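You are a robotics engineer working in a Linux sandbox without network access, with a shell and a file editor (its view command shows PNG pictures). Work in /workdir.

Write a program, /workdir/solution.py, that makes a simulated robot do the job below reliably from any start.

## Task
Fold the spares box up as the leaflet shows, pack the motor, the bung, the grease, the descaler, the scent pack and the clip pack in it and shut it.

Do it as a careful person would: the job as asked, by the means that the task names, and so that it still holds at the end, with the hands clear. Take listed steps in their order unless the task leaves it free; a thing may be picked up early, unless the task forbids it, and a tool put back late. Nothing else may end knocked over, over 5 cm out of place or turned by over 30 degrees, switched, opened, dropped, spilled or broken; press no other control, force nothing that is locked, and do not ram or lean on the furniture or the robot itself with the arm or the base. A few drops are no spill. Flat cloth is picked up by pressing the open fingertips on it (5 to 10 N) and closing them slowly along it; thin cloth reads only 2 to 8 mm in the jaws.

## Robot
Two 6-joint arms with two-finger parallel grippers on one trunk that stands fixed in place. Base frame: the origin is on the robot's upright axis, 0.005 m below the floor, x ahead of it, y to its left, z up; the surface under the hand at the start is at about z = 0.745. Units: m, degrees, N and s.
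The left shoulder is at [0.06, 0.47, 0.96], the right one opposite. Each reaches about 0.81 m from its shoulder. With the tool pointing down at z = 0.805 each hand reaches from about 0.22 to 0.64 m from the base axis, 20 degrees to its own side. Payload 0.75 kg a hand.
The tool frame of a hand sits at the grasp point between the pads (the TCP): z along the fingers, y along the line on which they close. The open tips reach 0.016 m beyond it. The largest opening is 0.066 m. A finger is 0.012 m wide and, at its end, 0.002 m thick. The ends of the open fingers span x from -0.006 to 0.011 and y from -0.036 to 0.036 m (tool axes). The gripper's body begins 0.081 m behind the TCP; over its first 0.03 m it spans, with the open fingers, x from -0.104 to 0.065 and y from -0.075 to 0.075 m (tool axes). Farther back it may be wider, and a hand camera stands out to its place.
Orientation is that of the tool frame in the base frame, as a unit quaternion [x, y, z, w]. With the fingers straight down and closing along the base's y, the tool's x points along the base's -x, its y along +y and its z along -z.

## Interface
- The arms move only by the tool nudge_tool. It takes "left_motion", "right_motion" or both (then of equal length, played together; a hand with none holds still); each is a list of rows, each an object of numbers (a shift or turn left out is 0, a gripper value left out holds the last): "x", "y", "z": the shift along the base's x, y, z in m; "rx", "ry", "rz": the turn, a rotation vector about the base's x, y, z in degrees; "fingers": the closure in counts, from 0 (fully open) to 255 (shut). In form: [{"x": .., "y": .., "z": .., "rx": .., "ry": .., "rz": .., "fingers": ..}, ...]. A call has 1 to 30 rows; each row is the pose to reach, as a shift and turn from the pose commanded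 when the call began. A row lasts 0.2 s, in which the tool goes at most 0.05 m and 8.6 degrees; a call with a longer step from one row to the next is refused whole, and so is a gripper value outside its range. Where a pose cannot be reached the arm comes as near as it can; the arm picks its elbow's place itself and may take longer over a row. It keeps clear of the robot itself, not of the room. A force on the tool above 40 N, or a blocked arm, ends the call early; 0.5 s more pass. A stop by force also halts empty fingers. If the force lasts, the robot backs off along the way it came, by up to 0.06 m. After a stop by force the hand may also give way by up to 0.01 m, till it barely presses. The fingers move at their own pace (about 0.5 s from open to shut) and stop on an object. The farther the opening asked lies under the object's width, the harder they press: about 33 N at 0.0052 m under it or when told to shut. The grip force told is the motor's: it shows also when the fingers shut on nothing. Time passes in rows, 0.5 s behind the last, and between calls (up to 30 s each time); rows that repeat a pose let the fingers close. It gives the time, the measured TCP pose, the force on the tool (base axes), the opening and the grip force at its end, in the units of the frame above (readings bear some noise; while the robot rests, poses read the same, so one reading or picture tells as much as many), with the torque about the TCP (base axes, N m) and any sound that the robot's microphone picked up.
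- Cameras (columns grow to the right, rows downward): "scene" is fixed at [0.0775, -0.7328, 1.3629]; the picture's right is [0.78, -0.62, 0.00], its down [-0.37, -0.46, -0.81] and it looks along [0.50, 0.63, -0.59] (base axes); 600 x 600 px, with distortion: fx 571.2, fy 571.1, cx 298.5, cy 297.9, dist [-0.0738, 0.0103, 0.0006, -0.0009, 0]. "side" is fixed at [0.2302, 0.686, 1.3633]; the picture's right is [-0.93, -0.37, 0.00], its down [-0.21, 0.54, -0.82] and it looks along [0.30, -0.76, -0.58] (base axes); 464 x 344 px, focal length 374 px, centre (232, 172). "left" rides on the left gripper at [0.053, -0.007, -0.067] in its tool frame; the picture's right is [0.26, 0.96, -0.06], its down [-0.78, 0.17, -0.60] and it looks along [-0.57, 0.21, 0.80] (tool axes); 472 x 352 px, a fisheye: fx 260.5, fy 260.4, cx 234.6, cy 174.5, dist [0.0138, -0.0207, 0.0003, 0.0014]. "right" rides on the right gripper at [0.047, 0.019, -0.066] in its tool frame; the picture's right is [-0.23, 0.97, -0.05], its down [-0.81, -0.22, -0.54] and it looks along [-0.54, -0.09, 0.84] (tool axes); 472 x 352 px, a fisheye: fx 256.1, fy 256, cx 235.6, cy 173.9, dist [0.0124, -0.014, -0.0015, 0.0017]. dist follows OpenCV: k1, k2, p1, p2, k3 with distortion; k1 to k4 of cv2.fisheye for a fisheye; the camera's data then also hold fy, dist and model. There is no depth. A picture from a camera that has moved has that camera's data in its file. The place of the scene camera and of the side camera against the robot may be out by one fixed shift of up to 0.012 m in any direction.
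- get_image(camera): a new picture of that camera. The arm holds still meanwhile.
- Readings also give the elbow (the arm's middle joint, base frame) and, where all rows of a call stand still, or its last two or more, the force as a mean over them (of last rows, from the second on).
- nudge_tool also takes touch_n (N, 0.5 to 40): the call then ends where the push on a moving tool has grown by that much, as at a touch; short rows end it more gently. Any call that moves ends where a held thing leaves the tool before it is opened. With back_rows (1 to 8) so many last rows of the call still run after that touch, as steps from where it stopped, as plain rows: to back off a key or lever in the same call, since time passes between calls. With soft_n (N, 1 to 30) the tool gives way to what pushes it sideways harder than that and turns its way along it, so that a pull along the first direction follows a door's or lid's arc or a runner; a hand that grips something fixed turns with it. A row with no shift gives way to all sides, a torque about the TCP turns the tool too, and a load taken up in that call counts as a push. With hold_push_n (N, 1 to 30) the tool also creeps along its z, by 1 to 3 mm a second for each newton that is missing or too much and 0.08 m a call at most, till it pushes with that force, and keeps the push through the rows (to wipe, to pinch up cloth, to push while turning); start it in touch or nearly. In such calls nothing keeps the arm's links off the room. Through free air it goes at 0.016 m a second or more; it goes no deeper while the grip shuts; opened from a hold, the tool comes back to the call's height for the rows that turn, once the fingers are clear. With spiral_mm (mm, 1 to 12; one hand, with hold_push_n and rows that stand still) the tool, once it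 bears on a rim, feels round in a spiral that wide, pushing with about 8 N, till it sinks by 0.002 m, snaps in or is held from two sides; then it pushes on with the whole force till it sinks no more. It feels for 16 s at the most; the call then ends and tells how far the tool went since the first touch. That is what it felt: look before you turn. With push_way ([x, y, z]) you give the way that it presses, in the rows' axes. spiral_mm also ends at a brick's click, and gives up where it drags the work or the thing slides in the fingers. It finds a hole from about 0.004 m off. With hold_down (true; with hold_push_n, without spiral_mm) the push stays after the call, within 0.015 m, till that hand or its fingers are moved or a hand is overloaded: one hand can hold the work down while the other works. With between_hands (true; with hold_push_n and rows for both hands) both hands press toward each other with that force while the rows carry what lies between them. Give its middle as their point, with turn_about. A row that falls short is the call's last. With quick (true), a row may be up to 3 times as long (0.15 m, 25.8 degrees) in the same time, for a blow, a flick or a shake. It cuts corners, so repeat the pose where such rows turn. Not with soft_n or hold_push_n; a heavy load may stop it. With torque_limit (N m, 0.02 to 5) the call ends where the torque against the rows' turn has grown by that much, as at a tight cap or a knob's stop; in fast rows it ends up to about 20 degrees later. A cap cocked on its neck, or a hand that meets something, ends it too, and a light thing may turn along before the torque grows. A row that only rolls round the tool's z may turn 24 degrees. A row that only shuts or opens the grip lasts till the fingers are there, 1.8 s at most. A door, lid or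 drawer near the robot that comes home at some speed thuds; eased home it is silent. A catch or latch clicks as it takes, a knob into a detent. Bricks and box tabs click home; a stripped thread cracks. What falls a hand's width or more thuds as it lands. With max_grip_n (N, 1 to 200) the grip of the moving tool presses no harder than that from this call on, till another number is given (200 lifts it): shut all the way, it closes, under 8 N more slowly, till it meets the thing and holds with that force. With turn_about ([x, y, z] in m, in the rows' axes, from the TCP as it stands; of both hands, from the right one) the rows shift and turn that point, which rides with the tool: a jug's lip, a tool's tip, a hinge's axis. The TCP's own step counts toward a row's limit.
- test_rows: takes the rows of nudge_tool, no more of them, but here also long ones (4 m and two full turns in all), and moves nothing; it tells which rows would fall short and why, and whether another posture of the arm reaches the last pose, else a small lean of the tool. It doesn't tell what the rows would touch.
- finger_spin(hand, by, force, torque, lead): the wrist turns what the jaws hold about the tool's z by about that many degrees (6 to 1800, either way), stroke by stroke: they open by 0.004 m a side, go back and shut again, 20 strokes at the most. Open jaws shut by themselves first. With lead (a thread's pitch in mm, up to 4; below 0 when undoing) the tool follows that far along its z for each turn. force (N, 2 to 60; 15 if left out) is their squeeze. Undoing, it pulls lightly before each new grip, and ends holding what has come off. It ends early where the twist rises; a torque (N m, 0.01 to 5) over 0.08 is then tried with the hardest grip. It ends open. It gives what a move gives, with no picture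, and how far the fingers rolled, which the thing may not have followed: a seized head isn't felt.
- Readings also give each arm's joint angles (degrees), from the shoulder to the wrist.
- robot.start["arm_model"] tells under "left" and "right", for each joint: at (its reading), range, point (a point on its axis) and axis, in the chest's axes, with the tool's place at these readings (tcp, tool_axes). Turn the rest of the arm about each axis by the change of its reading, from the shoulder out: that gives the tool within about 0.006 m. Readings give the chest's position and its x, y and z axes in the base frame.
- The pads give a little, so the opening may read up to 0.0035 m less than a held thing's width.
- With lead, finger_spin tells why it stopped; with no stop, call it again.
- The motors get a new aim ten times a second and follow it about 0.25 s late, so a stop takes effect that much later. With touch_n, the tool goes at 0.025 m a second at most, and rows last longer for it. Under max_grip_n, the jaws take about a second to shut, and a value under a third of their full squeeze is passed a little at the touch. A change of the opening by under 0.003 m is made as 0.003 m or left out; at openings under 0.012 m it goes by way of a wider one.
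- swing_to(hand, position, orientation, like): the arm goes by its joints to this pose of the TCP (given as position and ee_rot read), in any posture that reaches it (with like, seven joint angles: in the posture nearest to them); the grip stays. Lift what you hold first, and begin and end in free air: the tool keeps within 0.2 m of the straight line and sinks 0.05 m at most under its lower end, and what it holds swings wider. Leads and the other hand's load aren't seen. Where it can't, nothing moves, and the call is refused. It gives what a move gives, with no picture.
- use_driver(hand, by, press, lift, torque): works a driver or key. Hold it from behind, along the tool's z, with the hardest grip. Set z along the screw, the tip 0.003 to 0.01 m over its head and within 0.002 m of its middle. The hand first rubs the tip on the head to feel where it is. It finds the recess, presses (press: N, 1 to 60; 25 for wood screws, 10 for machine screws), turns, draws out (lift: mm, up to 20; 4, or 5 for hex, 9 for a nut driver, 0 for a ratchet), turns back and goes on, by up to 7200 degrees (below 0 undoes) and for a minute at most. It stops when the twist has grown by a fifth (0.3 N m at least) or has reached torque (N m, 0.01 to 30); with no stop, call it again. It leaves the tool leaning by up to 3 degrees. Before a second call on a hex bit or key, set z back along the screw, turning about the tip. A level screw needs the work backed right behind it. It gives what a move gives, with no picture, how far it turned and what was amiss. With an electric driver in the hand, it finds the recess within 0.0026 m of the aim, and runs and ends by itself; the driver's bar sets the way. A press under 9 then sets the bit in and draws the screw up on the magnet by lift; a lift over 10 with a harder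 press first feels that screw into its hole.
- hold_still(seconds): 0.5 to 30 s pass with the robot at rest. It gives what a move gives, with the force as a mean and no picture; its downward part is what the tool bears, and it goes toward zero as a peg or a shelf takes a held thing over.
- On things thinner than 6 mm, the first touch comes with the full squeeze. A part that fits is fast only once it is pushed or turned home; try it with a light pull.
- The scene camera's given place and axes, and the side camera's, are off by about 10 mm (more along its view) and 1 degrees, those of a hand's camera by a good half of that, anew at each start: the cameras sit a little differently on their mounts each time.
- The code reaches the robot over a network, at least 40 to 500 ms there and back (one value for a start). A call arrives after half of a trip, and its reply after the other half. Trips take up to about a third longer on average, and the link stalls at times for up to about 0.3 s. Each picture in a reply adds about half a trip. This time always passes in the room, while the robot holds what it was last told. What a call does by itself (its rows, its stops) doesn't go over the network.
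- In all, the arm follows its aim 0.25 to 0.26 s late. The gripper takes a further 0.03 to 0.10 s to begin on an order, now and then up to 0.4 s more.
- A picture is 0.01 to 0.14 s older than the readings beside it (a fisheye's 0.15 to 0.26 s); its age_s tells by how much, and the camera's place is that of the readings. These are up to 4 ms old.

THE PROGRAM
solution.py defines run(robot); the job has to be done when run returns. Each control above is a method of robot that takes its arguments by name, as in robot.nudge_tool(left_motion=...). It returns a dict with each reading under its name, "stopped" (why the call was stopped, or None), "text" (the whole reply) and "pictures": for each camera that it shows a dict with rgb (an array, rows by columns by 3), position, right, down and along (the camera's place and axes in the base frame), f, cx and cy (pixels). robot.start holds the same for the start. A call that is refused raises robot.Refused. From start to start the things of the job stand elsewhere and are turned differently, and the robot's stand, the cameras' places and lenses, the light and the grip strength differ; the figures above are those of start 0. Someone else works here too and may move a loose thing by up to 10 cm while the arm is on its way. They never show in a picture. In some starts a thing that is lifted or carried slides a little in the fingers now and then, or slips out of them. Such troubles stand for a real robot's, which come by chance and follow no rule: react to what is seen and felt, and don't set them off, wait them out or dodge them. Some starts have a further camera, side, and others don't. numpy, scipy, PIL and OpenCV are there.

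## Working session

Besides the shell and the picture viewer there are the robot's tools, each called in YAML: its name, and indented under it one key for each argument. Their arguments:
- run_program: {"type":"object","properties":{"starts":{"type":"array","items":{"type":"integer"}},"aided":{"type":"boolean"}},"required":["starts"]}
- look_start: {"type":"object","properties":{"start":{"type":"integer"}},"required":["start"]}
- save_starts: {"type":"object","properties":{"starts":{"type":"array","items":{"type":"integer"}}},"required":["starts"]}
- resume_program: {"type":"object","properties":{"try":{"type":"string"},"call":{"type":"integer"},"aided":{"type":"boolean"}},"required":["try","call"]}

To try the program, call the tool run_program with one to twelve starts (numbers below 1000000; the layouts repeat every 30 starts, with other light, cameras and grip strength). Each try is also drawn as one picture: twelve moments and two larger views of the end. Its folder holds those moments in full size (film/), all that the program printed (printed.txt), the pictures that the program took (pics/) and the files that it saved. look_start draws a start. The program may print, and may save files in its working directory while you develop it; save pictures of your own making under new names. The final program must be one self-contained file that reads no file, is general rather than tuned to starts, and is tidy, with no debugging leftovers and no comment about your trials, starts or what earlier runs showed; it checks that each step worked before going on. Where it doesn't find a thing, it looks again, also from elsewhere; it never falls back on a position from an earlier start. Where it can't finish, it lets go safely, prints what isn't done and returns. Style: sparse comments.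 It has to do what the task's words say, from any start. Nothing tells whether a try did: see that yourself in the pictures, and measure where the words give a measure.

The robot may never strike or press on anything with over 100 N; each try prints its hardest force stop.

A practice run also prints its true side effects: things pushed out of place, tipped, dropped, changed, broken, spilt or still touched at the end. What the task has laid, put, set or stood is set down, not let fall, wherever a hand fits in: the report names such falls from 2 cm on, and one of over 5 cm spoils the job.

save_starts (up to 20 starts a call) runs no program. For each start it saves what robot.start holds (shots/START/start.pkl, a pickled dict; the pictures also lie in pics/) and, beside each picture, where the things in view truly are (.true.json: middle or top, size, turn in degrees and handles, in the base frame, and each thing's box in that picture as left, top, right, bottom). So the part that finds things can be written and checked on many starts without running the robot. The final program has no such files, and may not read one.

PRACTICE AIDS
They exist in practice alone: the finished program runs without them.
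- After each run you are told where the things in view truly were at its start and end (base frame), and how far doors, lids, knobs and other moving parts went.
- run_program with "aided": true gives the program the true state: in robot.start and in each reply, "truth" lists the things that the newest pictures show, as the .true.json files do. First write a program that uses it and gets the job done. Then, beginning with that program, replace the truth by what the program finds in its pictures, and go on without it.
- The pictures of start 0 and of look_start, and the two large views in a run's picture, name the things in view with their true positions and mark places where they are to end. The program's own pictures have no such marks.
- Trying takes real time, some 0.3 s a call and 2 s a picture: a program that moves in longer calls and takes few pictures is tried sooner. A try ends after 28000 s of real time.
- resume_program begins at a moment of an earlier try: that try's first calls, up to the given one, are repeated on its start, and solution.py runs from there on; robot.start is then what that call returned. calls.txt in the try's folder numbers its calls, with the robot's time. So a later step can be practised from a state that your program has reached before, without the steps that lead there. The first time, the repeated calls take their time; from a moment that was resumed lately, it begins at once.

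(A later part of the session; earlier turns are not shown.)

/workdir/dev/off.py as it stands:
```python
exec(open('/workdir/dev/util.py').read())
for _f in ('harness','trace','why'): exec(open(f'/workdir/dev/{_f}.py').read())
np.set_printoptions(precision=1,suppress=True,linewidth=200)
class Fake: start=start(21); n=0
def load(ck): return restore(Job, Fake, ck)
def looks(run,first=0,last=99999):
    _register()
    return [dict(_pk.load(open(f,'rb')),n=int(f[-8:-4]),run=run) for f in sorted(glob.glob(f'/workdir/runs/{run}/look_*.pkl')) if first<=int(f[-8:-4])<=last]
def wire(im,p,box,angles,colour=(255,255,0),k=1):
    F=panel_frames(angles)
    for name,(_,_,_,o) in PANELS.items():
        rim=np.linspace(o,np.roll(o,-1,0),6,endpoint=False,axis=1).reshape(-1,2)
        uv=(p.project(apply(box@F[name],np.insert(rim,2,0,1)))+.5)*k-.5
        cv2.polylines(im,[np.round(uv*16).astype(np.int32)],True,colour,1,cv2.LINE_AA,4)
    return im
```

```bash
cd /workdir && cat src/j_strokes.py
```

```text
CREASE_MOMENT = 0.75


def lowest(R, corners):
    """For each orientation, the corner that lies lowest."""
    heights = R[..., 2, :] @ corners.T
    weights = np.exp((heights.min(-1, keepdims=True) - heights) / (0.5 * MM))
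    return weights @ corners / weights.sum(-1, keepdims=True)


def placed(R, tool_points, places):
    return frame(R, places - (R @ tool_points[..., None])[..., 0])


def pairs(R, options):
    """Every orientation with every option."""
    options = np.asarray(options, float)
    return np.repeat(R, len(options), 0), np.tile(options, (len(R),) + (1,) * (options.ndim - 1))


def extent(crease, names):
    """Low and high corner of flat panels in the frame of a crease."""
    points = np.vstack([np.insert(PANELS[name][3], 2, 0, 1) for name in names])
    points = apply(inv(CREASES[crease]), points)
    return points.min(0), points.max(0)


def moment(name):
    low, high = extent(name, [name])
    return CREASE_MOMENT * (high[2] - low[2])


def sprung_back(angle):
    return float(np.clip(0.7 * (angle - 15), 0, 0.55 * angle))


def leaning(most):
    """Tool orientations in a panel's frame with the jaws on its faces, leaning along its crease."""
    return np.array([aim([-np.cos(a), 0, np.sin(a)], [s * np.sin(a), 0, s * np.cos(a)])
                     for a in np.radians(range(-most, most + 1, 5)) for s in (-1, 1)])


def needed(*strokes):
    """The best of the strokes that could be planned."""
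    if not any(strokes):
        raise Trouble("there is no room for the hand")
    return max(filter(None, strokes), key=lambda stroke: stroke.score)


class Stroke:
    """A planned path of one hand."""

    def __init__(self, arm, poses, opening, score, **more):
        self.arm, self.poses, self.opening, self.score = arm, poses, opening, score
        self.route = arm.solve(poses, arm.solve(poses[len(poses) // 2])[0])[0]
        self.balls = arm_balls(arm, self.route, opening)
        self.__dict__.update(more)


class Folder(Tracker):
    """Holding the card down, prying panels off the table and bending them."""

    def beside(self, arm):
        """The room that the other arm takes."""
        other = self.other(arm)
        return arm_balls(other, other.q, other.opening)

    def begin(self, stroke, exact=False):
        self.travel(stroke.arm, stroke.poses[0], stroke.opening, exact, stroke.route[0])

    def approach(self, stroke, exact=False):
        """Begin a stroke on the loose box, and make sure with the other hand's camera that it is still there."""
        self.begin(stroke, exact)
        self.confirm(self.other(stroke.arm))

    def plan_hold(self, arm, spots, strokes=()):
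        """Fingertips on one of the spots of the bottom, clear of the other hand's strokes."""
        spots = np.insert(np.array(spots, float), 2, HALF_CARD, 1) * MM
        R = self.reachable(arm, apply(self.scene.box, spots.mean(0)))
        R, spots = pairs(R[R[:, 2, 2] < -0.6], spots)
        down = placed(R, lowest(R, finger_edges(0, 0)[0]), apply(self.scene.box, spots))
        merit = R[:, 2, 2] - 8 * np.linalg.norm(spots - spots[0], axis=1)
        states = [{}] + [state for stroke in strokes for state in stroke.states[::-2]]
        avoid = (np.vstack([s.balls[0] for s in strokes]), strokes[0].balls[1]) if strokes else None
        i, score = self.choose(arm, np.stack([shift(EZ * 0.015) @ down] + [down] * len(states), 1), merit, 0,
                               [{}] + states, ("table", "bottom"), 0, avoid)
        return i is not None and Stroke(arm, np.array([shift(EZ * 0.015) @ down[i], down[i]]), 0, score)

    def hold(self, stroke, force):
        self.approach(stroke)
        stroke.arm.holds = "bottom"
        self.follow(stroke.arm, stroke.poses[1:], step=0.006, rest=0)
        self.lean(stroke.arm, -EZ * force, 0.3)

    def plan_pinch(self, arm, name, panels, spots, opening, avoid=None, motion=np.eye(4)):
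        """The jaws take a wall by its faces at a spot (radius, depth, place along the crease) and set it upright."""
        grips, at = pairs(leaning(75), np.array(spots) * MM)
        rest = self.scene.angles[name]
        paths = self.scene.crease(name) @ frame(turned(2, np.radians([rest, rest, 90]))) @ frame(grips, at)[:, None]
        paths[:, 0] = shift(0.045 * EZ) @ paths[:, 0]
        merit = (np.minimum(0, 10 * posture_margin(*arm.solve(motion @ paths[:, 1])) - 5)
                 - 0.5 * grips[:, 2, 2] ** 2 - 10 * np.linalg.norm(at - at[0], axis=1))
        i, score = self.choose(arm, paths, merit, [opening, opening, 3 * MM], [{}, {}, {name: 90}], panels, 0, avoid)
        return i is not None and Stroke(arm, paths[i], opening, score, name=name)

    def pinch(self, stroke, thinnest=1 * MM, thickest=5 * MM):
        arm = stroke.arm
        self.follow(arm, stroke.poses[1:2])
        arm.holds = stroke.name
        self.fingers(arm, 0, max_grip_n=200)
        if not thinnest < arm.opening < thickest:
            raise Trouble("the jaws missed the card")

    def let_go(self, arm):
        held, arm.holds = arm.holds, None
        if held:
            self.follow(arm, [arm.tool()], rest=0)
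            if held != "bottom":
                self.fingers(arm, arm.opening + 0.02)
            self.follow(arm, [shift(EZ * (0.015 if held == "bottom" else 0.045)) @ arm.tool()], rest=0)

    def withdraw(self, arm):
        self.let_go(arm)
        self.park(arm)

    def single_handed(self, planner):
        """Begin the stroke of the arm that is better placed for it, with the other arm out of the way."""
        for arm in self.arms.values():
            self.let_go(arm)
        stroke = needed(*map(planner, self.arms.values()))
        self.park(self.other(stroke.arm))
        self.approach(stroke)
        return stroke

    def braced(self, arm, planner, spots, force):
        """The arm's stroke, with the other hand holding the bottom down at one of the spots."""
        other, free = self.other(arm), needed(planner(None))
        if other.holds == "bottom":
            stroke = planner(self.beside(arm))
            if stroke and stroke.score > free.score - 0.7:
                return stroke
        self.withdraw(arm)
        self.let_go(other)
        self.hold(needed(self.plan_hold(other, spots, [free])), force)
        self.inspect(arm, free.name)
        return needed(planner(self.beside(arm)))

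    def plan_pry(self, arm, name, spots, angle, avoid):
        """One finger presses on the cut edge of a flat panel and carries it round the crease."""
        H, length = self.scene.crease(name), extent(name, [name])[1][0]
        angles = np.linspace(0, angle, 4)
        ring = turned(2, np.radians(angles)) @ [length, -MM, 0]
        steps = np.vstack([[length + 7 * MM, 12 * MM, 0], [length + 7 * MM, -HALF_CARD * MM, 0], ring])
        states = [{name: a} for a in [0, 0, *angles]]
        options = self.reachable(arm, apply(H, [length, 0, np.mean(spots) * MM]))
        best = None
        for finger in (-1, 1):
            corners, _ = finger_edges(finger, MAX_OPENING)
            face = options @ unit([0, -finger, -0.087]) @ H[:3, :3]
            R, along = pairs(options[(face[:, 0] < -0.7) & (face[:, 1] > 0.1) & (face[:, 1] < 0.55)], spots)
            face = R @ unit([0, -finger, -0.087]) @ H[:3, :3]
            tips = lowest(R, corners[::2])
            places = apply(H, steps + along[:, None, None] * EZ * MM)
            paths = placed(R[:, None], tips[:, None], places)
            edges = (R @ finger_edges(finger, 0)[1][::2].T).transpose(0, 2, 1) @ H[:3, :3]
            ahead = -((R @ (corners[::2].sum(0) - 2 * tips)[..., None])[..., 0] @ H[:3, 0])
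            merit = (-6 * (face[:, 1] - 0.27) ** 2 - 3 * face[:, 2] ** 2 - 0.005 * abs(along - spots[0])
                     - 8 * np.maximum(0, 0.1 - edges[..., 0].min(1)) - np.maximum(0, ahead / MM))
            i, score = self.choose(arm, paths, merit, MAX_OPENING, states, ("table", *PANELS), finger, avoid,
                                   best.score if best else -np.inf)
            if i is not None:
                best = Stroke(arm, paths[i], MAX_OPENING, score, name=name, states=states, tip=tips[i], angle=angle,
                              length=length)
        return best

    def pry(self, stroke, thrust):
        arm, H = stroke.arm, self.scene.crease(stroke.name)
        out = H[:3, 0]
        self.begin(stroke, exact=True)
        self.follow(arm, [shift(-EZ * MM) @ stroke.poses[1]], step=0.005, rest=0)
        self.lean(arm, -3 * EZ)
        level = shift(EZ * (apply(arm.tool(), stroke.tip) - apply(stroke.poses[2], stroke.tip)))
        self.follow(arm, [level @ stroke.poses[2]] * 2, [-3 * EZ - 1.5 * out, -3 * EZ - 0.7 * thrust * out], step=0.003, rest=0)
        self.lean(arm, -2 * EZ - thrust * out)
        start = apply(arm.tool(), stroke.tip)
        if (start - apply(stroke.poses[2], stroke.tip)) @ out < -0.02:
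            raise Trouble("the finger slid over the card")
        turns = H[:3, :3] @ turned(2, np.radians(np.r_[1, 2, 4, 7, np.linspace(10, stroke.angle, 6)]))
        places = start + stroke.length * (turns[:, :, 0] - out)
        forces = turns[:, :, 1] * moment(stroke.name) / stroke.length
        forces[:4] -= np.outer([3, 2, 1, 0.5], EZ)
        forces -= turns[:, :, 0] * thrust * (1 + 0.7 * turns[:, 2:, 0])
        poses = placed(stroke.poses[2, :3, :3], stroke.tip, places)
        self.follow(arm, poses, forces, step=stroke.length / 14)
        self.follow(arm, [poses[-2], poses[-3], shift(turns[-3, :, 0] * 0.012) @ poses[-3]],
                    [forces[-2] / 2, 0 * EZ, 0 * EZ])
        self.scene.angles[stroke.name] = sprung_back(stroke.angle)

    def plan_wedge(self, arm, ear, angle, avoid=None):
        """One finger slides in under a raised ear as far as the side wall, and lifts that."""
        name = PANELS[ear][0]
        H = self.scene.crease(name)
        end = extent(name, [ear])
        end = np.sign(end[0][2]) * np.sort(np.abs([end[0][2], end[1][2]]))
        inward, floor = -np.sign(end[0]) * EZ, 0.5 * MM
        angles = np.linspace(0, angle, 4)
        under = np.array([40 * MM, floor, end[0]]) + inward * 4 * MM
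        before = np.array([30 * MM, floor, end[1]]) - inward * 10 * MM
        steps = np.vstack([before + EY * 0.012, before, turned(2, np.radians(angles)) @ under])
        states = [{name: a} for a in [0, 0, *angles]]
        options = self.reachable(arm, apply(H, under))
        best = None
        for finger in (-1, 1):
            face = options @ unit([0, -finger, -0.087]) @ H[:3, :3]
            way = options[:, :, 2] @ H[:3, :3]
            usable = (face[:, 1] > 0.7) & (way @ inward > 0.55)
            R, face, way = options[usable], face[usable], way[usable]
            corners = finger_edges(finger, MAX_OPENING)[0]
            tips = corners.mean(0) + R[:, 2] * (R[:, 2] @ (corners - corners.mean(0)).T).min(1)[:, None]
            paths = placed(R[:, None], tips[:, None], apply(H, steps))
            merit = 4 * (face[:, 1] - 1) - 3 * way[:, 0] ** 2
            i, score = self.choose(arm, paths, merit, MAX_OPENING, states, ("table", *PANELS), finger, avoid,
                                   best.score if best else -np.inf)
            if i is not None:
                best = Stroke(arm, paths[i], MAX_OPENING, score, name=name, states=states, tip=tips[i], angle=angle,
                              normals=(H[:3, :3] @ turned(2, np.radians(angles)))[:, :, 1],
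                              flatten=placed(R[i], tips[i], apply(H, [8 * MM, 7.5 * MM, end[1]] + inward * 10 * MM)))
        return best

    def wedge(self, stroke):
        arm = stroke.arm
        self.begin(stroke, exact=True)
        self.follow(arm, stroke.poses[1:3], step=0.005, rest=0)
        self.follow(arm, stroke.poses[3:], stroke.normals[1:] * moment(stroke.name) / 0.036, step=0.004)
        # The ear is pressed flat again, or it would dig in once the side wall is past upright.
        out = shift((stroke.poses[1] - stroke.poses[2])[:3, 3]) @ stroke.poses[-3]
        over = shift(0.038 * EZ) @ stroke.flatten
        self.follow(arm, [stroke.poses[-2], stroke.poses[-3], out, shift(0.03 * EZ) @ out, over, *[stroke.flatten] * 4, over])
        self.scene.angles[stroke.name] = sprung_back(stroke.angle)

    def plan_sweep(self, arm, name, panels, spots, angle, avoid, lead=12 * MM):
        """A finger pushes on the outer face of panels, at a spot (radius, place along the crease)."""
        H, (low, high) = self.scene.crease(name), extent(name, panels)
        spots = np.array(spots, float) * MM
        start = self.scene.angles[name]
        angles = np.r_[start, start, np.linspace(start, angle, max(3, int((angle - start) / 22) + 2))]
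        frames = H @ frame(turned(2, np.radians(angles)))
        states = [{name: a} for a in angles]
        options = self.reachable(arm, apply(frames[len(angles) // 2 + 1], np.insert(spots.mean(0), 1, 0)))
        upright = abs(H[2, 2]) > 0.7
        if upright:
            options = options[abs(options[:, :, 2] @ H[:3, 2]) > 0.8]
        best = None
        for finger in (0, -1, 1):
            opening = MAX_OPENING * abs(finger)
            corners, edges = finger_edges(finger, opening)
            R, at = pairs(options, spots)
            local = frames[:, :3, :3].transpose(0, 2, 1) @ R[:, None]
            ends = (corners - corners.mean(0)) @ local.transpose(0, 1, 3, 2) + np.insert(at, 1, 0, 1)[:, None, None]
            ways = edges @ local.transpose(0, 1, 3, 2)
            runs = ((np.where(ways > 0, high, low) - ends) / (ways + 1e-9))[..., ::2].min(-1).clip(0, 0.07)
            back = (ends[..., 1] + np.maximum(ways[..., 1], 0) * runs).max(-1)
            slant = (back - ends[..., 1].max(-1)) / np.minimum(high[::2] - at, at - low[::2] + [1, 0]).min(1)[:, None]
            places = np.stack(np.broadcast_arrays(at[:, :1], -back - HALF_CARD * MM, at[:, 1:]), -1)
            places[:, :2, 1] -= lead
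            places = np.einsum("kij,nkj->nki", frames[:, :3, :3], places) + H[:3, 3]
            floor = self.scene.table + 2 * MM - (R[:, 2] @ (corners - corners.mean(0)).T).min(1)
            cramped = np.maximum(0, floor - places[:, 1, 2]) / lead
            places[:, :2, 2] += cramped[:, None] * lead
            places[:, 0] += unit(frames[0, :3, 0] * [1, 1, 0]) * 0.018 if frames[0, 2, 1] > 0.6 else -R[:, :, 2] * 0.02
            paths = placed(R[:, None], corners.mean(0), places)
            flaws = 0.6 * (slant[:, 2] ** 2 + slant[:, -1] ** 2) + 3 * upright * (slant[:, 2:5] ** 2).mean(1) + cramped ** 2
            i, score = self.choose(arm, paths, np.where(cramped < 0.9, -flaws - 0.1 * abs(finger), -np.inf), opening, states,
                                   ("table", *panels), finger, avoid, best.score if best else -np.inf)
            if i is not None:
                best = Stroke(arm, paths[i], opening, score, name=name, states=states, tip=corners.mean(0),
                              angles=angles, radius=at[i, 0], normals=frames[:, :3, 1])
        return best

    def sweep(self, stroke, first=1):
        """Bend the crease, from that pose of the stroke on, and ease off."""
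        arm, angles = stroke.arm, stroke.angles
        forces = stroke.normals * moment(stroke.name) / stroke.radius * np.clip((angles - angles[0]) / 25, 0, 1)[:, None]
        self.follow(arm, stroke.poses[first:], forces[first:], step=max(0.007, stroke.radius / 15))
        self.reach(arm, stroke.poses[-1], stroke.normals[-1], np.linalg.norm(forces[-1]) + 3, stroke.radius / 20, stroke.tip, 2)
        self.bends[stroke.name] = angles[-1]
        rest = self.scene.angles[stroke.name] = sprung_back(angles[-1])
        last = max(2, int(np.searchsorted(angles, rest)) - 1)
        away = shift(-stroke.normals[last] * 0.004 - stroke.poses[last, :3, 2] * 0.02) @ stroke.poses[last]
        self.follow(arm, [*stroke.poses[-2:last - 1:-1], away], step=max(0.01, stroke.radius / 12))

    def plan_jaws(self, arm, frames, spots, openings, states, touched, avoid, **more):
        """Fingertips either side of each frame's origin, the hand out along its x, at one of the spots along its z."""
        grips, along = pairs(leaning(50), spots)
        tips = lowest(grips[:, [1, 2, 0]], finger_edges(0, 0)[0])
        paths = frames @ placed(grips, tips, along[:, None] * EZ * MM)[:, None]
        merit = -grips[:, 2, 2] ** 2 - 0.005 * abs(along - spots[0])
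        i, score = self.choose(arm, paths, merit, openings, states, touched, 0, avoid)
        return i is not None and Stroke(arm, paths[i], openings[0], score, states=states, openings=np.array(openings),
                                        tip=tips[i], **more)
```

```bash
cd /workdir && cat src/m_walls.py
```

```text
FRONT = ["front", "rim", "inner"]
LID = ["back", "lid", "flap", ("wing", 1), ("wing", -1)]
FRONT_EARS = [("front ear", 1), ("front ear", -1)]
# front wall, rim, inner wall (degrees), tilt of the hand, opening (mm)
ROLL_KEYS = [(90, 0, 0, 28, 60), (90, 20, 10, 25, 60), (90, 48, 12, 22, 60), (90, 72, 18, 18, 56),
             (90, 72, 40, 8, 47), (90, 75, 60, 0, 38), (90, 85, 65, 0, 29)]
# rim, inner wall (degrees), lean of the hand, squeeze (mm)
SQUEEZE_KEYS = [(92, 56, 14, 1), (92, 68, 14, 2), (84, 82, 9, 3), (75, 97, 4, 4), (72, 108, 0, 5), (80, 100, 5, 4)]


def with_ears(s):
    return [("side", s), ("front ear", s), ("back ear", s)]


def on_inner_wall(front, rim, inner):
    """The spot of the inner wall that the finger pushes, in the frame of the front wall's crease."""
    return (rot(EZ, front) @ [51, 0, 0] + rot(EZ, front + rim) @ [6.6, 0, 0]
            + rot(EZ, front + rim + inner) @ [36, -HALF_CARD - 2 * (rim + inner < 100), 0]) * MM


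class Builder(Shifter):
    """Folds the walls up and locks the front one."""

    def lift_side(self, s):
        arm, ear, spots = self.fore, ("front ear", s), [(0, 20), (0, 0), (0, 45), (0, 68)]
        if self.scene.angles[ear] < 7:
            self.pry(self.braced(arm, lambda avoid: self.plan_pry(arm, ear, [-s * 115], 33, avoid), spots, 24), 4)
            self.inspect(arm, ear)
        else:
            self.wedge(self.braced(arm, lambda avoid: self.plan_wedge(arm, ear, 55, avoid), spots, 24))
            self.inspect(arm, ("side", s), ear)

    def plan_draw(self, arm, side, angle, avoid):
        """An upright finger draws a side wall up by its edge."""
        rest, H, radius = self.scene.angles[side], self.scene.crease(side), 38 * MM
        angles = np.r_[rest, rest, np.linspace(rest, angle, 7)]
        tips = [rot(EZ, bend) @ [51.4 * MM if bend < 90 else radius, -2 * MM, 0] - EY * 13.4 * MM * (bend < 90) for bend in angles]
        tips = np.maximum(tips, [-1, 5 * MM, 0]) - EX * MAX_OPENING / 2
        tips[:2] += np.array([(9, 25, 0), (9, 0, 0)]) * MM
        stroke = self.plan_jaws(arm, H @ frame(rot(EZ, 90), tips), [side[1] * 40, side[1] * 55], [MAX_OPENING] * len(angles),
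                                [{side: a} for a in angles], ["table", "bottom", *with_ears(side[1])], avoid, name=side,
                                angles=angles, radius=radius,
                                normals=(H[:3, :3] @ turned(2, np.radians(np.maximum(angles, 65))))[..., 1])
        if stroke:
            stroke.tip[1] = np.sign(stroke.poses[0, :3, 1] @ H[:3, 0]) * MAX_OPENING / 2
        return stroke

    def draw_side(self, side):
        arm = self.fore
        stroke = self.braced(arm, lambda avoid: self.plan_draw(arm, side, 115, avoid), [(0, 25), (0, 45), (0, 68)], 22)
        self.begin(stroke, exact=True)
        self.sweep(stroke)
        self.inspect(arm, side)

    def plan_crimp(self, arm, name, angle):
        """One fingertip pins the card to the table, and the other finger draws a side wall or a wing over toward it."""
        parent, rest, length = PANELS[name][0], self.scene.angles[name], extent(name, [name])[1][0]
        foot = max(7 * MM - length, length * np.cos(np.radians(rest)) + 8 * MM - MAX_OPENING)
        angle = min(angle, 131 - np.degrees(np.arcsin(0.8 * foot / length)))
        keys = [(1, rest, 90, 0.06), (1, rest, 90, 0), (0.5, rest, 90, 0), (0, rest, 90, 0),
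                (0, max(rest, 80), 94, 0), (0, 95, 105, 0), (0, 110, 117, 0), (0, 122, 125, 0), (0, angle, 125, 0)]
        frames, openings, states = [], [], []
        for raised, bend, hand, height in keys:
            across, pin = -rot(EZ, hand)[:, 1], np.array([foot, height + 2.5 * MM, 0])
            way = -rot(EZ, max(hand, bend))[:, 1]
            span = (rot(EZ, bend) @ [length, -HALF_CARD * MM, 0] - pin) @ way / (across @ way)
            openings.append(MAX_OPENING if hand == 90 else min(span, MAX_OPENING))
            states.append({name: bend, **{n: raised * self.scene.angles[n] for n in ("back", "lid") if parent == "lid"}})
            frames.append(self.scene.crease(name, states[-1]) @ frame(rot(EZ, hand), pin + across * openings[-1] / 2))
        spots = -name[1] * np.array([225, 205] if parent == "lid" else [50, 35, 20, 0, -25])
        return self.plan_jaws(arm, np.array(frames), spots, openings, states, ("table", parent, name), None)

    def crimp(self, name, angle):
        stroke = self.single_handed(lambda arm: self.plan_crimp(arm, name, angle))
        arm, poses, openings = stroke.arm, stroke.poses, stroke.openings
        self.follow(arm, poses[1:4], np.outer([0, -0.5, -2], EZ), rest=0)
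        self.lean(arm, -17 * EZ, 0.5)
        self.follow(arm, poses[4:8], -17 * EZ, step=0.004, turn=3, opening=openings[4:8], rest=0)
        self.follow(arm, poses[8:], -17 * EZ, step=0.002, opening=openings[8:], rest=15)
        self.bends[name] = stroke.states[-1][name]
        self.scene.angles.update({**stroke.states[-1], name: sprung_back(self.bends[name])})
        outward = shift(self.scene.crease(name)[:3, 0] * 7 * MM)
        self.follow(arm, outward @ [*poses[7:2:-1], shift(0.06 * EZ) @ poses[3]], np.outer([-13, -12, -10, -6, 0, 0], EZ),
                    opening=[*openings[7:2:-1], MAX_OPENING])
        self.inspect(arm, *stroke.states[-1])

    def drag_box(self):
        """Take the box by its near side wall and draw it to the working place."""
        side, motion = ("side", self.near), self.place @ inv(self.scene.box)
        spots = [(40, 0, -self.near * y) for y in (30, 0, -30)]
        stroke = self.single_handed(lambda arm: self.plan_pinch(arm, side, with_ears(self.near), spots, 0.04, motion=motion))
        self.pinch(stroke)
        self.follow(stroke.arm, [motion @ stroke.poses[1]], step=0.006, turn=2, rest=3)
        self.scene.box = stroke.arm.tool() @ inv(stroke.poses[1]) @ self.scene.box
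        self.scene.box = flat(*self.scene.box[:2, 3], self.place[2, 3], heading(self.scene.box))
        self.let_go(stroke.arm)
        self.inspect(stroke.arm)

    def plan_ear(self, arm, ear, angle, avoid):
        """One finger turns an ear in, while the other backs the side wall from outside."""
        H, start = self.scene.crease(ear), self.scene.angles[ear]
        angles, up = np.r_[start, start, np.linspace(start, angle, 7)], np.sign(H[2, 2]) * EZ
        turns, states = turned(2, np.radians(angles)), [{ear: a} for a in angles]
        best = None
        for lean, finger in ((a, f) for a in np.radians(range(20, 46, 5)) for f in (-1, 1)):
            way = -np.sin(lean) * EX - np.cos(lean) * up
            R = aim(way, finger * np.cross(EY, way))
            corners, edges = finger_edges(finger, 0)
            corners, edges = (corners - TIP) @ R.T, edges @ R.T
            outline = np.vstack([corners, corners + edges * 25 * MM / (edges @ up)[:, None]])
            back = (turns[:, :, 1] @ outline.T).max(1) + HALF_CARD * MM
            back[:2] += 9 * MM
            places = turns[:, :, 0] * 42 * MM - turns[:, :, 1] * back[:, None] + up * 116 * MM
            places[0] += up * 0.04
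            openings = places[:, 1] + np.interp(angles, [115, 135], [9, HALF_CARD]) * MM
            poses = H @ placed(R, TIP, places - np.outer(openings / 2, EY))
            i, score = self.choose(arm, poses[None], -3 * (np.array([lean]) - 0.6) ** 2, openings, states, with_ears(ear[1]), 0,
                                   avoid, best.score if best else -np.inf)
            if i is not None:
                best = Stroke(arm, poses, openings[0], score, name=ear, states=states, angles=angles, openings=openings,
                              normals=turns[:, :, 1] @ H[:3, :3].T)
        return best

    def braced_for_ear(self, ear, planner):
        arm, end = (self.fore, 1) if ear in FRONT_EARS else (self.aft, -1)
        return self.braced(arm, lambda avoid: planner(arm, avoid), [(0, end * y) for y in (30, 50, 10, 68)], 16)

    def turn_ear(self, ear):
        """A fingertip pushes an ear in, low down so as not to tip the side wall."""
        spots = [(48, np.sign(extent(ear, [ear])[1][2]) * x) for x in (108, 118)]
        stroke = self.braced_for_ear(ear, lambda arm, avoid: self.plan_sweep(arm, ear, [ear], spots, 106, avoid))
        self.begin(stroke)
        self.sweep(stroke)
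        self.inspect(stroke.arm, ear, ("side", ear[1]))

    def crease_ear(self, ear, angle):
        stroke = self.braced_for_ear(ear, lambda arm, avoid: self.plan_ear(arm, ear, angle, avoid))
        arm, poses, openings = stroke.arm, stroke.poses, stroke.openings
        self.begin(stroke, exact=True)
        self.follow(arm, poses[1:], stroke.normals[1:] * 0.5, step=0.005, opening=openings[1:], rest=8)
        self.bends[ear], self.scene.angles[ear] = angle, sprung_back(angle)
        last = max(2, int(np.searchsorted(stroke.angles, sprung_back(angle))) - 1)
        back = [*range(len(poses) - 2, last - 1, -1)]
        self.follow(arm, [*poses[back], shift(EZ * 0.04) @ poses[last]], step=0.007, opening=openings[back + [last]])
        self.inspect(arm, ear, ("side", ear[1]))

    def tip_and_sweep(self, holder, pivot, tilt, name, panels, spots, angle):
        """The holding hand tips the box about a crease, so that the other can get under a flat wall and lift it."""
        arm, T, H = self.other(holder), holder.tool(), self.scene.crease(pivot)
        lying = self.scene.angles[name] < tilt
        self.scene.angles[name] = max(self.scene.angles[name], 1.2 * tilt)
        stroke = needed(self.plan_sweep(arm, name, panels, spots, angle, self.beside(arm)))
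        if lying:
            self.follow(holder, [hinge(H[:3, 3], H[:3, 2], -tilt) @ T], step=0.005, turn=2)
        self.begin(stroke)
        self.follow(arm, stroke.poses[1:3])
        self.follow(holder, [T], -4 * EZ, step=0.005, turn=2)
        self.sweep(stroke, 3)
        self.inspect(arm, name)

    def hold_side(self, angle):
        """The hand at the lid's end holds the box by the near side wall, at that angle."""
        arm, side = self.aft, ("side", self.near)
        if arm.holds != side:
            self.withdraw(self.fore)
            self.let_go(arm)
            spots = [(40, 0, -self.near * y) for y in (0, 20, 35)]
            self.grasp = needed(self.plan_pinch(arm, side, with_ears(self.near), spots, 0.04, needed(self.plan_roll(46)).balls))
            self.approach(self.grasp)
            self.pinch(self.grasp)
        H = self.scene.crease(side)
        self.follow(arm, [hinge(H[:3, 3], H[:3, 2], angle - 90) @ self.grasp.poses[2]], -4 * EZ, step=0.003)

    def raise_front(self):
        self.hold_side(88)
        panels, radius = (FRONT, 90) if self.scene.angles["rim"] + self.scene.angles["inner"] < 20 else (FRONT[:2], 42)
        self.tip_and_sweep(self.aft, ("side", -self.near), 7.5, "front", panels, [(radius, -self.near * x) for x in (50, 15, -20)], 91)

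    def astride(self, tip, tilt, opening, way):
        """The hand over the front wall with its inner fingertip at a point in the frame of that wall's crease."""
        along, across = rot(EZ, -90 - tilt)[:, 0], rot(EZ, 180 - tilt)[:, 0]
        place = tip - across * opening / 2 - along * 16 * MM + EZ * self.near * 10 * MM
        return self.scene.crease("front") @ frame(aim(along, way * EZ), place)

    def plan_roll(self, start, avoid=None):
        rolled = [self.scene.angles[name] for name in FRONT[1:]]
        tilt = np.interp(sum(rolled), [key[1] + key[2] for key in ROLL_KEYS], [key[3] for key in ROLL_KEYS])
        share = np.interp(sum(rolled), [0, 90], [0.23, 0.8])
        keys = [(front, *rolled, tilt + share * (90 - front), 60) for front in (start - 12, start, (start + 90) / 2, 90)]
        keys += [key for key in ROLL_KEYS[1:-2] if key[1] + key[2] > sum(rolled)] + ROLL_KEYS[-2:]
        openings = np.array([key[4] for key in keys]) * MM
        paths = np.array([[self.astride(on_inner_wall(*key[:3]), key[3], opening, way) for key, opening in zip(keys, openings)]
                          for way in (-1, 1)])
        states = [dict(zip(FRONT, (max(key[0], start), *key[1:3]))) for key in keys]
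        forces = [rot(EZ, front + min(rim + inner, 85))[:, 1] * (front > start) * (3.4 if rim else 1.8) for front, rim, inner, *_ in keys]
        i, score = self.choose(self.fore, paths, np.zeros(2), openings, states, FRONT + FRONT_EARS, 0, avoid)
        return i is not None and Stroke(self.fore, paths[i], openings[0], score, openings=openings, way=2 * i - 1,
                                        forces=forces @ self.scene.crease("front")[:3, :3].T)

    def roll_front(self):
        """Roll the front wall over the ears and squeeze it, so that its tabs come to their slots."""
        arm = self.fore
        self.hold_side(91)
        stroke = needed(self.plan_roll(min(self.scene.angles["front"], 60), self.beside(arm)))
        self.begin(stroke)
        self.follow(arm, stroke.poses[1:-2], stroke.forces[1:-2], step=0.005, opening=stroke.openings[1:-2])
        self.hold_side(88)
        self.follow(arm, stroke.poses[-2:], stroke.forces[-2:], step=0.004, opening=stroke.openings[-2:])
        poses, openings = [], []
        for rim, inner, lean, squeeze in SQUEEZE_KEYS:
            tip = on_inner_wall(90, rim, inner)
            span = (tip - np.array([HALF_CARD, 51, 0]) * MM) @ rot(EZ, 180 + lean)[:, 0]
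            poses.append(self.astride(tip, -lean, span, stroke.way))
            openings.append(span - squeeze * MM)
        for pose, opening in zip(poses + poses[4:5], openings + [0.03]):
            self.follow(arm, [pose], -3 * EZ * (opening != 0.03), step=0.002, turn=2, opening=opening, rest=3)
        self.follow(arm, [shift(EZ * 0.05) @ poses[4]])
        self.scene.angles.update(front=90, rim=80, inner=100)
        self.scene.angles.update(dict.fromkeys(FRONT_EARS + [("side", 1), ("side", -1)], 89))
        self.inspect(arm, *FRONT)

    def plan_rim_press(self, arm):
        """The flank of the shut fingers lies across the front wall's rim."""
        box, spots = self.scene.box, np.array([(0, -74, 53.6), (-20 * self.near, -74, 53.6)]) * MM
        R = self.reachable(arm, apply(box, spots[0]))
        R, spots = pairs(R[(abs(R[:, 2, 2] + 0.5) < 0.1) & (abs(R[:, 2, 0]) < 0.1) & (R[:, :, 2] @ box[:3, 1] > 0.6)], spots)
        down = placed(R, (np.array([3, 0, -2]) - 9 * np.sign(R[:, 2, 1:2]) * EY) * MM, apply(box, spots))
        paths = np.stack([shift(EZ * 0.015) @ down, down], 1)
        i, score = self.choose(arm, paths, R[:, :, 2] @ box[:3, 1] - 1, 0, None, PANELS, 0, self.beside(arm))
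        return i is not None and Stroke(arm, paths[i], 0, score)

    def lock_front(self, force):
        arm, way = self.fore, 0.15 * self.scene.box[:3, 1] - EZ
        self.hold_side(88)
        stroke = needed(self.plan_rim_press(arm))
        self.follow(self.aft, [self.aft.tool()], -8 * EZ)
        self.begin(stroke, exact=True)
        self.follow(arm, stroke.poses[1:], step=0.005)
        for peak in np.linspace(21, force, 4):
            self.lean(arm, 10 * way, 0.3)
            self.lean(arm, peak * way, 0.3)
            if self.clicks >= 2:
                break
        self.follow(arm, [arm.tool(), stroke.poses[0]])
        if self.clicks >= 2:
            self.scene.angles.update(rim=90, inner=90)
        self.inspect(arm, *FRONT)

    def raise_back(self):
        arm = self.fore
        if arm.holds != "front":
            self.let_go(arm)
            self.withdraw(self.aft)
            stroke = needed(self.plan_pinch(arm, "front", FRONT + FRONT_EARS, [(33, 3.3, 0), (48, 3.3, 0)], 0.035))
            self.approach(stroke, exact=True)
            self.pinch(stroke, 6 * MM, 12 * MM)
        self.tip_and_sweep(arm, "front", 6, "back", LID, [(225, 0)], 100)
```

View /workdir/runs/061_start16/film.png

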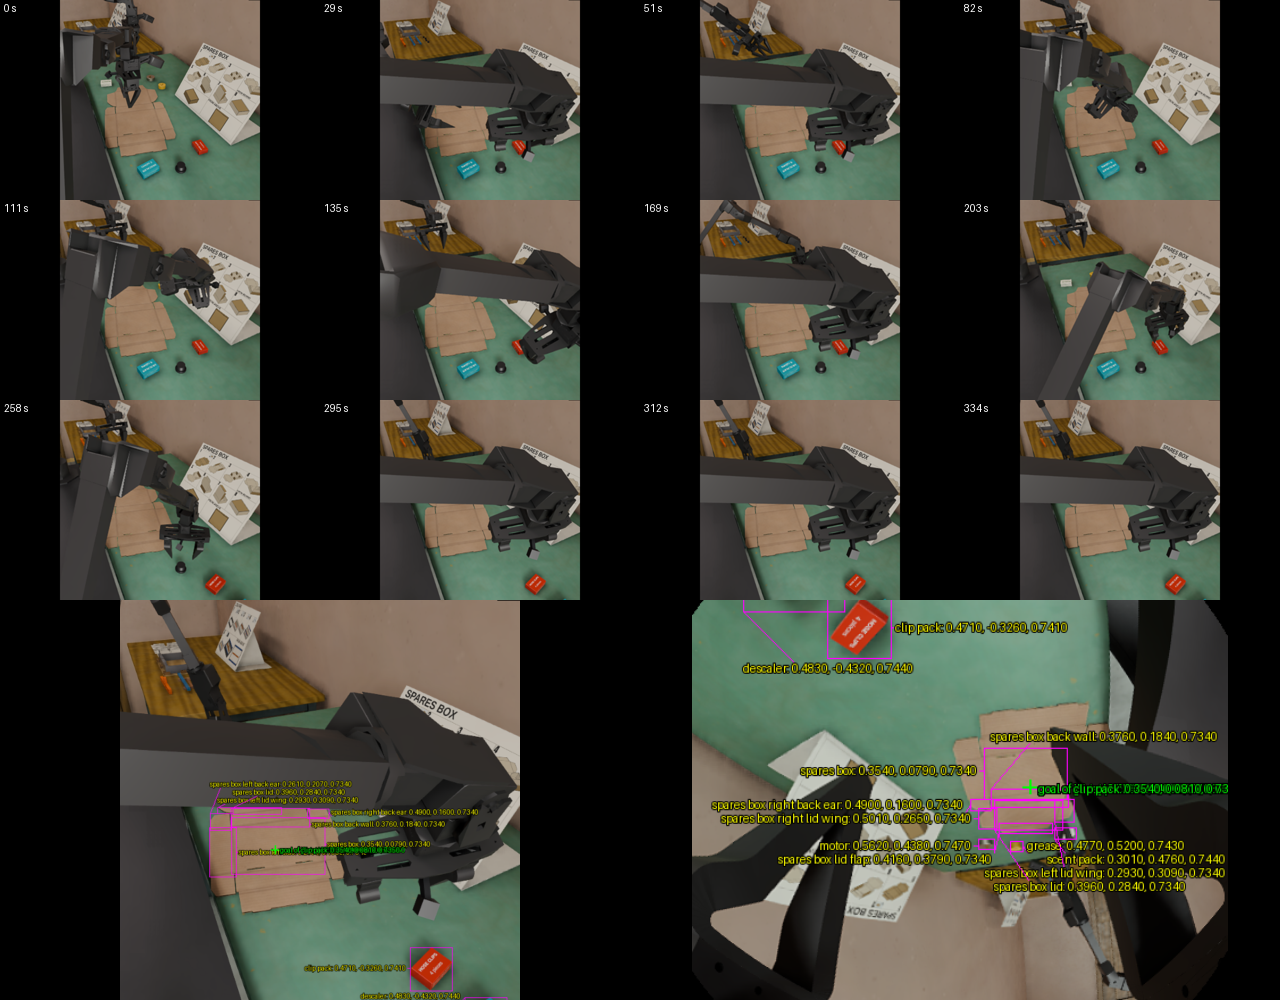

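```bash
cd /workdir && cat dev/harness.py dev/tips.py src/b_kin.py; sed -n 135,150p runs/061_start16/calls.txt | cut -c1-200; ls runs/061_start16 | grep -v look | head -30
```

```text
import pickle as _pk, time as _time, traceback as _tb


class Logged:
    def __init__(self, robot):
        self._r = robot; self.start = robot.start; self.Refused = robot.Refused
        self.log = [('start', {}, self._strip(robot.start))]; self.truth = {}; self.n = 0
        self._note(robot.start)

    def _strip(self, r):
        r = dict(r); r['pictures'] = {c: {k: v for k, v in p.items() if k != 'rgb'} for c, p in r.get('pictures', {}).items()}
        return r

    def _note(self, r):
        if r.get('pictures'):
            self.fresh = {t['name'].replace('spares box ', ''): t for t in r.get('truth') or []}
            self.truth.update(self.fresh)

    def __getattr__(self, name):
        f = getattr(self._r, name)
        def g(**kw):
            self.n += 1
            try:
                r = f(**kw)
            except self.Refused as e:
                self.log.append((name, kw, {'refused': str(e)})); print('REFUSED', self.n, name, e); raise
            self.log.append((name, kw, self._strip(r))); self._note(r)
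            return r
        return g


def run(robot):
    r = Logged(robot); t = _time.time()
    np.set_printoptions(precision=1, suppress=True, linewidth=200)
    try:
        experiment(r)
    except Exception:
        print(''.join(l for l in _tb.format_exc().splitlines(True)[7:] if '^^' not in l and '~~' not in l))
    finally:
        _pk.dump(r.log, open('log.pkl', 'wb'))
        print('real time', round(_time.time() - t))


import sys as _sys, types as _types


def _register():
    m = _sys.modules.setdefault('devstate', _types.ModuleType('devstate'))
    for k, v in list(globals().items()):
        if isinstance(v, type) and v.__module__ in (__name__, 'devstate'):
            v.__module__ = 'devstate'; setattr(m, k, v)


def checkpoint(job, name, quiet=False):
    _register()
    robot = job.robot
    _pk.dump(({k: v for k, v in job.__dict__.items() if k not in ('robot', 'reply')}, robot.base + robot.n), open(f'ck_{name}.pkl', 'wb'))
    if not quiet: print('CHECKPOINT', name, 'call', robot.base + robot.n)


def restore(cls, robot, path):
    _register()
    job = cls.__new__(cls)
    state, robot.base = _pk.load(open('/workdir/runs/' + path, 'rb'))
    job.__dict__.update(state); job.robot = robot; job.reply = robot.start
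    return job


Logged.base = 0


def truth_line(job, cams=('scene',), tag=''):
    seen = {}
    for c in cams:
        job.robot.get_image(camera=c); seen.update(job.robot.fresh)
    b = seen.get('spares box')
    B = job.scene.box
    short = lambda k: ''.join(w[0].upper() if i < len(k.split()) - 1 else w for i, w in enumerate(k.split()))
    print(tag, '#%d' % (job.robot.base + job.robot.n), 'box', b and ((np.array(b['centre']) - B[:3, 3]) * 1000, round(b['yaw'] - np.degrees(np.arctan2(B[1, 0], B[0, 0]))), b['tilt']).__repr__().replace('array', '').replace(' ', ''),
          ' '.join('%s=%.0f' % (short(k), t['now']) for k, t in sorted(seen.items()) if 'now' in t and abs(t['now']) > 0.5 and not (abs(t['now'] - 90) < 2.1 and 'lid' not in k and 'back wall' not in k and getattr(job, 'terse', 0))))
    return seen


def sync_truth(job, seen, offset=(-0.4, 5.6, 1.4)):
    """Aided only: set the scene from the truth."""
    b = seen.get('spares box')
    if b:
        job.scene.box = frame(rot(EZ, b['yaw'] - 0.7), np.array(b['centre']) - np.array(offset) * MM)
    names = {'front wall': 'front', 'wall top': 'rim', 'inner wall': 'inner', 'back wall': 'back', 'lid': 'lid', 'lid flap': 'flap'}
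    for w, s in (('left', -1), ('right', 1)):
        names.update({w + ' side': ('side', s), w + ' front ear': ('front ear', s), w + ' back ear': ('back ear', s), w + ' lid wing': ('wing', s)})
    for k, t in seen.items():
        if k in names: job.scene.angles[names[k]] = t['now']
exec(open('/workdir/dev/off.py').read())
# tips.py RUN ck first last   (call numbers as printed)
run,ck,a,b=sys.argv[1],*map(int,sys.argv[2:5])
job=load(f'{run}/ck_{ck}.pkl'); log=_pk.load(open(f'runs/{run}/log.pkl','rb'))
base=min(int(f.split('_')[-1][:-4]) for f in glob.glob(f'runs/{run}/ck_*.pkl'))
for i in range(a,b+1):
    n,kw,r=log[i-base]
    if n!='nudge_tool': continue
    for h in SIDE:
        if h+'_motion' in kw or r.get('stopped'):
            arm=job.arms[h]; arm.read(r); T=inv(job.scene.box)@arm.tool()
            tips=[apply(T,[.003,s*arm.opening/2,.016])/MM for s in (-1,1)]
            print(i,'t%.0f'%r['time_s'],h[0],len(kw.get(h+'_motion',[])),*tips,'z',(T[:3,2]*100).round().astype(int),'o%.1f g%.1f'%(arm.opening/MM,r[h+'_gripper_force']),(arm.force@job.scene.box[:3,:3]).round().astype(int),(r.get('stopped') or '')[:60])
SHOULDER = np.array([0.06, 0.47, 0.96])
UPPER_ARM = np.array([0.05955, 0.0, 0.3])
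FOREARM, WRIST = 0.3, 0.1997
JOINT_RANGE = np.radians([[-175, 175], [-104, 70], [2, 178], [-175, 175], [-105, 126], [-175, 175]])
EASY_POSTURE = np.radians([0, 0, 90, 0, 90, 0])
SIDE = {"left": 1, "right": -1}


def joints_of(reading, hand):
    """The six moving joints in radians, with the same senses for both arms."""
    q = np.radians(np.delete(np.array(reading[hand + "_joint angles"], float), 2))
    return q * [-SIDE[hand], 1, 1, -SIDE[hand], 1, -SIDE[hand]]


def chain(hand, q):
    """Tool pose, and a point and the axis of each joint."""
    q = np.moveaxis(q, -1, 0)
    R2 = turned(2, q[0]) @ turned(1, q[1])
    R3 = R2 @ turned(1, q[2])
    R5 = R3 @ turned(2, q[3]) @ turned(1, q[4])
    shoulder = SHOULDER * [1, SIDE[hand], 1] + 0 * R2[..., 0]
    elbow = shoulder + R2 @ UPPER_ARM
    wrist = elbow + R3[..., 2] * FOREARM
    tool = frame(R5 @ turned(2, q[5]), wrist + R5[..., 2] * WRIST)
    points = np.stack([shoulder, shoulder, elbow, wrist, wrist, wrist], -2)
    axes = np.stack([EZ + 0 * wrist, R2[..., 1], R2[..., 1], R3[..., 2], R5[..., 1], R5[..., 2]], -2)
    return tool, points, axes


def solve_arm(hand, T, near=None):
    """Joint angles for tool poses, and the reach that is left in metres."""
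    d = T[..., :3, 3] - T[..., :3, 2] * WRIST - SHOULDER * [1, SIDE[hand], 1]
    span, upper = np.linalg.norm(d, axis=-1), np.linalg.norm(UPPER_ARM)
    crook = np.arctan2(UPPER_ARM[0], UPPER_ARM[2])
    at_shoulder = np.arccos(np.clip((upper ** 2 + span ** 2 - FOREARM ** 2) / (2 * upper * span), -1, 1))
    at_elbow = np.arccos(np.clip((upper ** 2 + FOREARM ** 2 - span ** 2) / (2 * upper * FOREARM), -1, 1))
    q = [np.arctan2(d[..., 1], d[..., 0]), np.arctan2(np.hypot(d[..., 0], d[..., 1]), d[..., 2]) - at_shoulder - crook,
         np.pi - at_elbow + crook]
    W = turned(1, -q[1] - q[2]) @ turned(2, -q[0]) @ T[..., :3, :3]
    q = np.stack(q + [np.arctan2(W[..., 1, 2], W[..., 0, 2]), np.arccos(np.clip(W[..., 2, 2], -1, 1)),
                      np.arctan2(W[..., 2, 1], -W[..., 2, 0])], -1)
    near, weights = (EASY_POSTURE, [0, 0, 0, 1, 0.5, 0]) if near is None else (near, np.ones(6))
    a, b = [o - 2 * np.pi * np.round((o - near) / (2 * np.pi))
            for o in (q, q * [1, 1, 1, 1, -1, 1] + [0, 0, 0, np.pi, 0, np.pi])]
    return np.where((abs(a - near) @ weights < abs(b - near) @ weights)[..., None], a, b), upper + FOREARM - span


def posture_margin(q, spare):
    """1 or more for an easy posture, below 0 for one that cannot be used."""
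    limits = np.degrees(np.minimum(q - JOINT_RANGE[:, 0], JOINT_RANGE[:, 1] - q).min(-1))
    bend = np.abs(np.degrees(q[..., 4]))
    return np.minimum((spare - 0.004) / 0.025, np.min([(limits - 4) / 15, (bend - 9) / 15, (102 - bend) / 8], 0))


def aim(z, x):
    """Tool orientation with its fingers along z and its camera side toward x."""
    z = unit(z)
    y = unit(np.cross(z, x))
    return np.column_stack([np.cross(y, z), y, z])


def pointing(azimuth, tilt, roll):
    """Tool orientation: fingers tilted from straight down toward the azimuth, then rolled.

    At roll 0 the hand camera is underneath, on the side away from the azimuth."""
    return turned(2, np.radians(azimuth)) @ turned(1, np.radians(180 - tilt)) @ turned(2, np.radians(roll))


def _orientations(step=10):
    ways = [(azimuth, tilt, roll) for tilt in range(0, 101, step) for roll in range(0, 360, 15)
            for azimuth in np.linspace(0, 360, 1 + round(360 / step * np.sin(np.radians(tilt))), endpoint=False)]
    return pointing(*np.transpose(ways))


ORIENTATIONS = _orientations()
135 277.5 s nudge_tool
136 279.3 s nudge_tool
137 280.2 s nudge_tool
138 284.6 s nudge_tool
139 289.0 s nudge_tool
140 289.1 s get_image
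141 289.2 s get_image
142 289.3 s get_image
143 290.5 s nudge_tool
144 291.9 s nudge_tool
145 293.2 s nudge_tool
146 294.8 s nudge_tool
147 294.9 s get_image
148 294.9 s get_image
149 295.0 s get_image
150 296.2 s nudge_tool
calls.txt
ck_0.pkl
ck_101.pkl
ck_119.pkl
ck_137.pkl
ck_145.pkl
ck_152.pkl
ck_159.pkl
ck_166.pkl
ck_173.pkl
ck_180.pkl
ck_187.pkl
ck_64.pkl
ck_82.pkl
film
film.png
log.pkl
pics
printed.txt
solution.py
```

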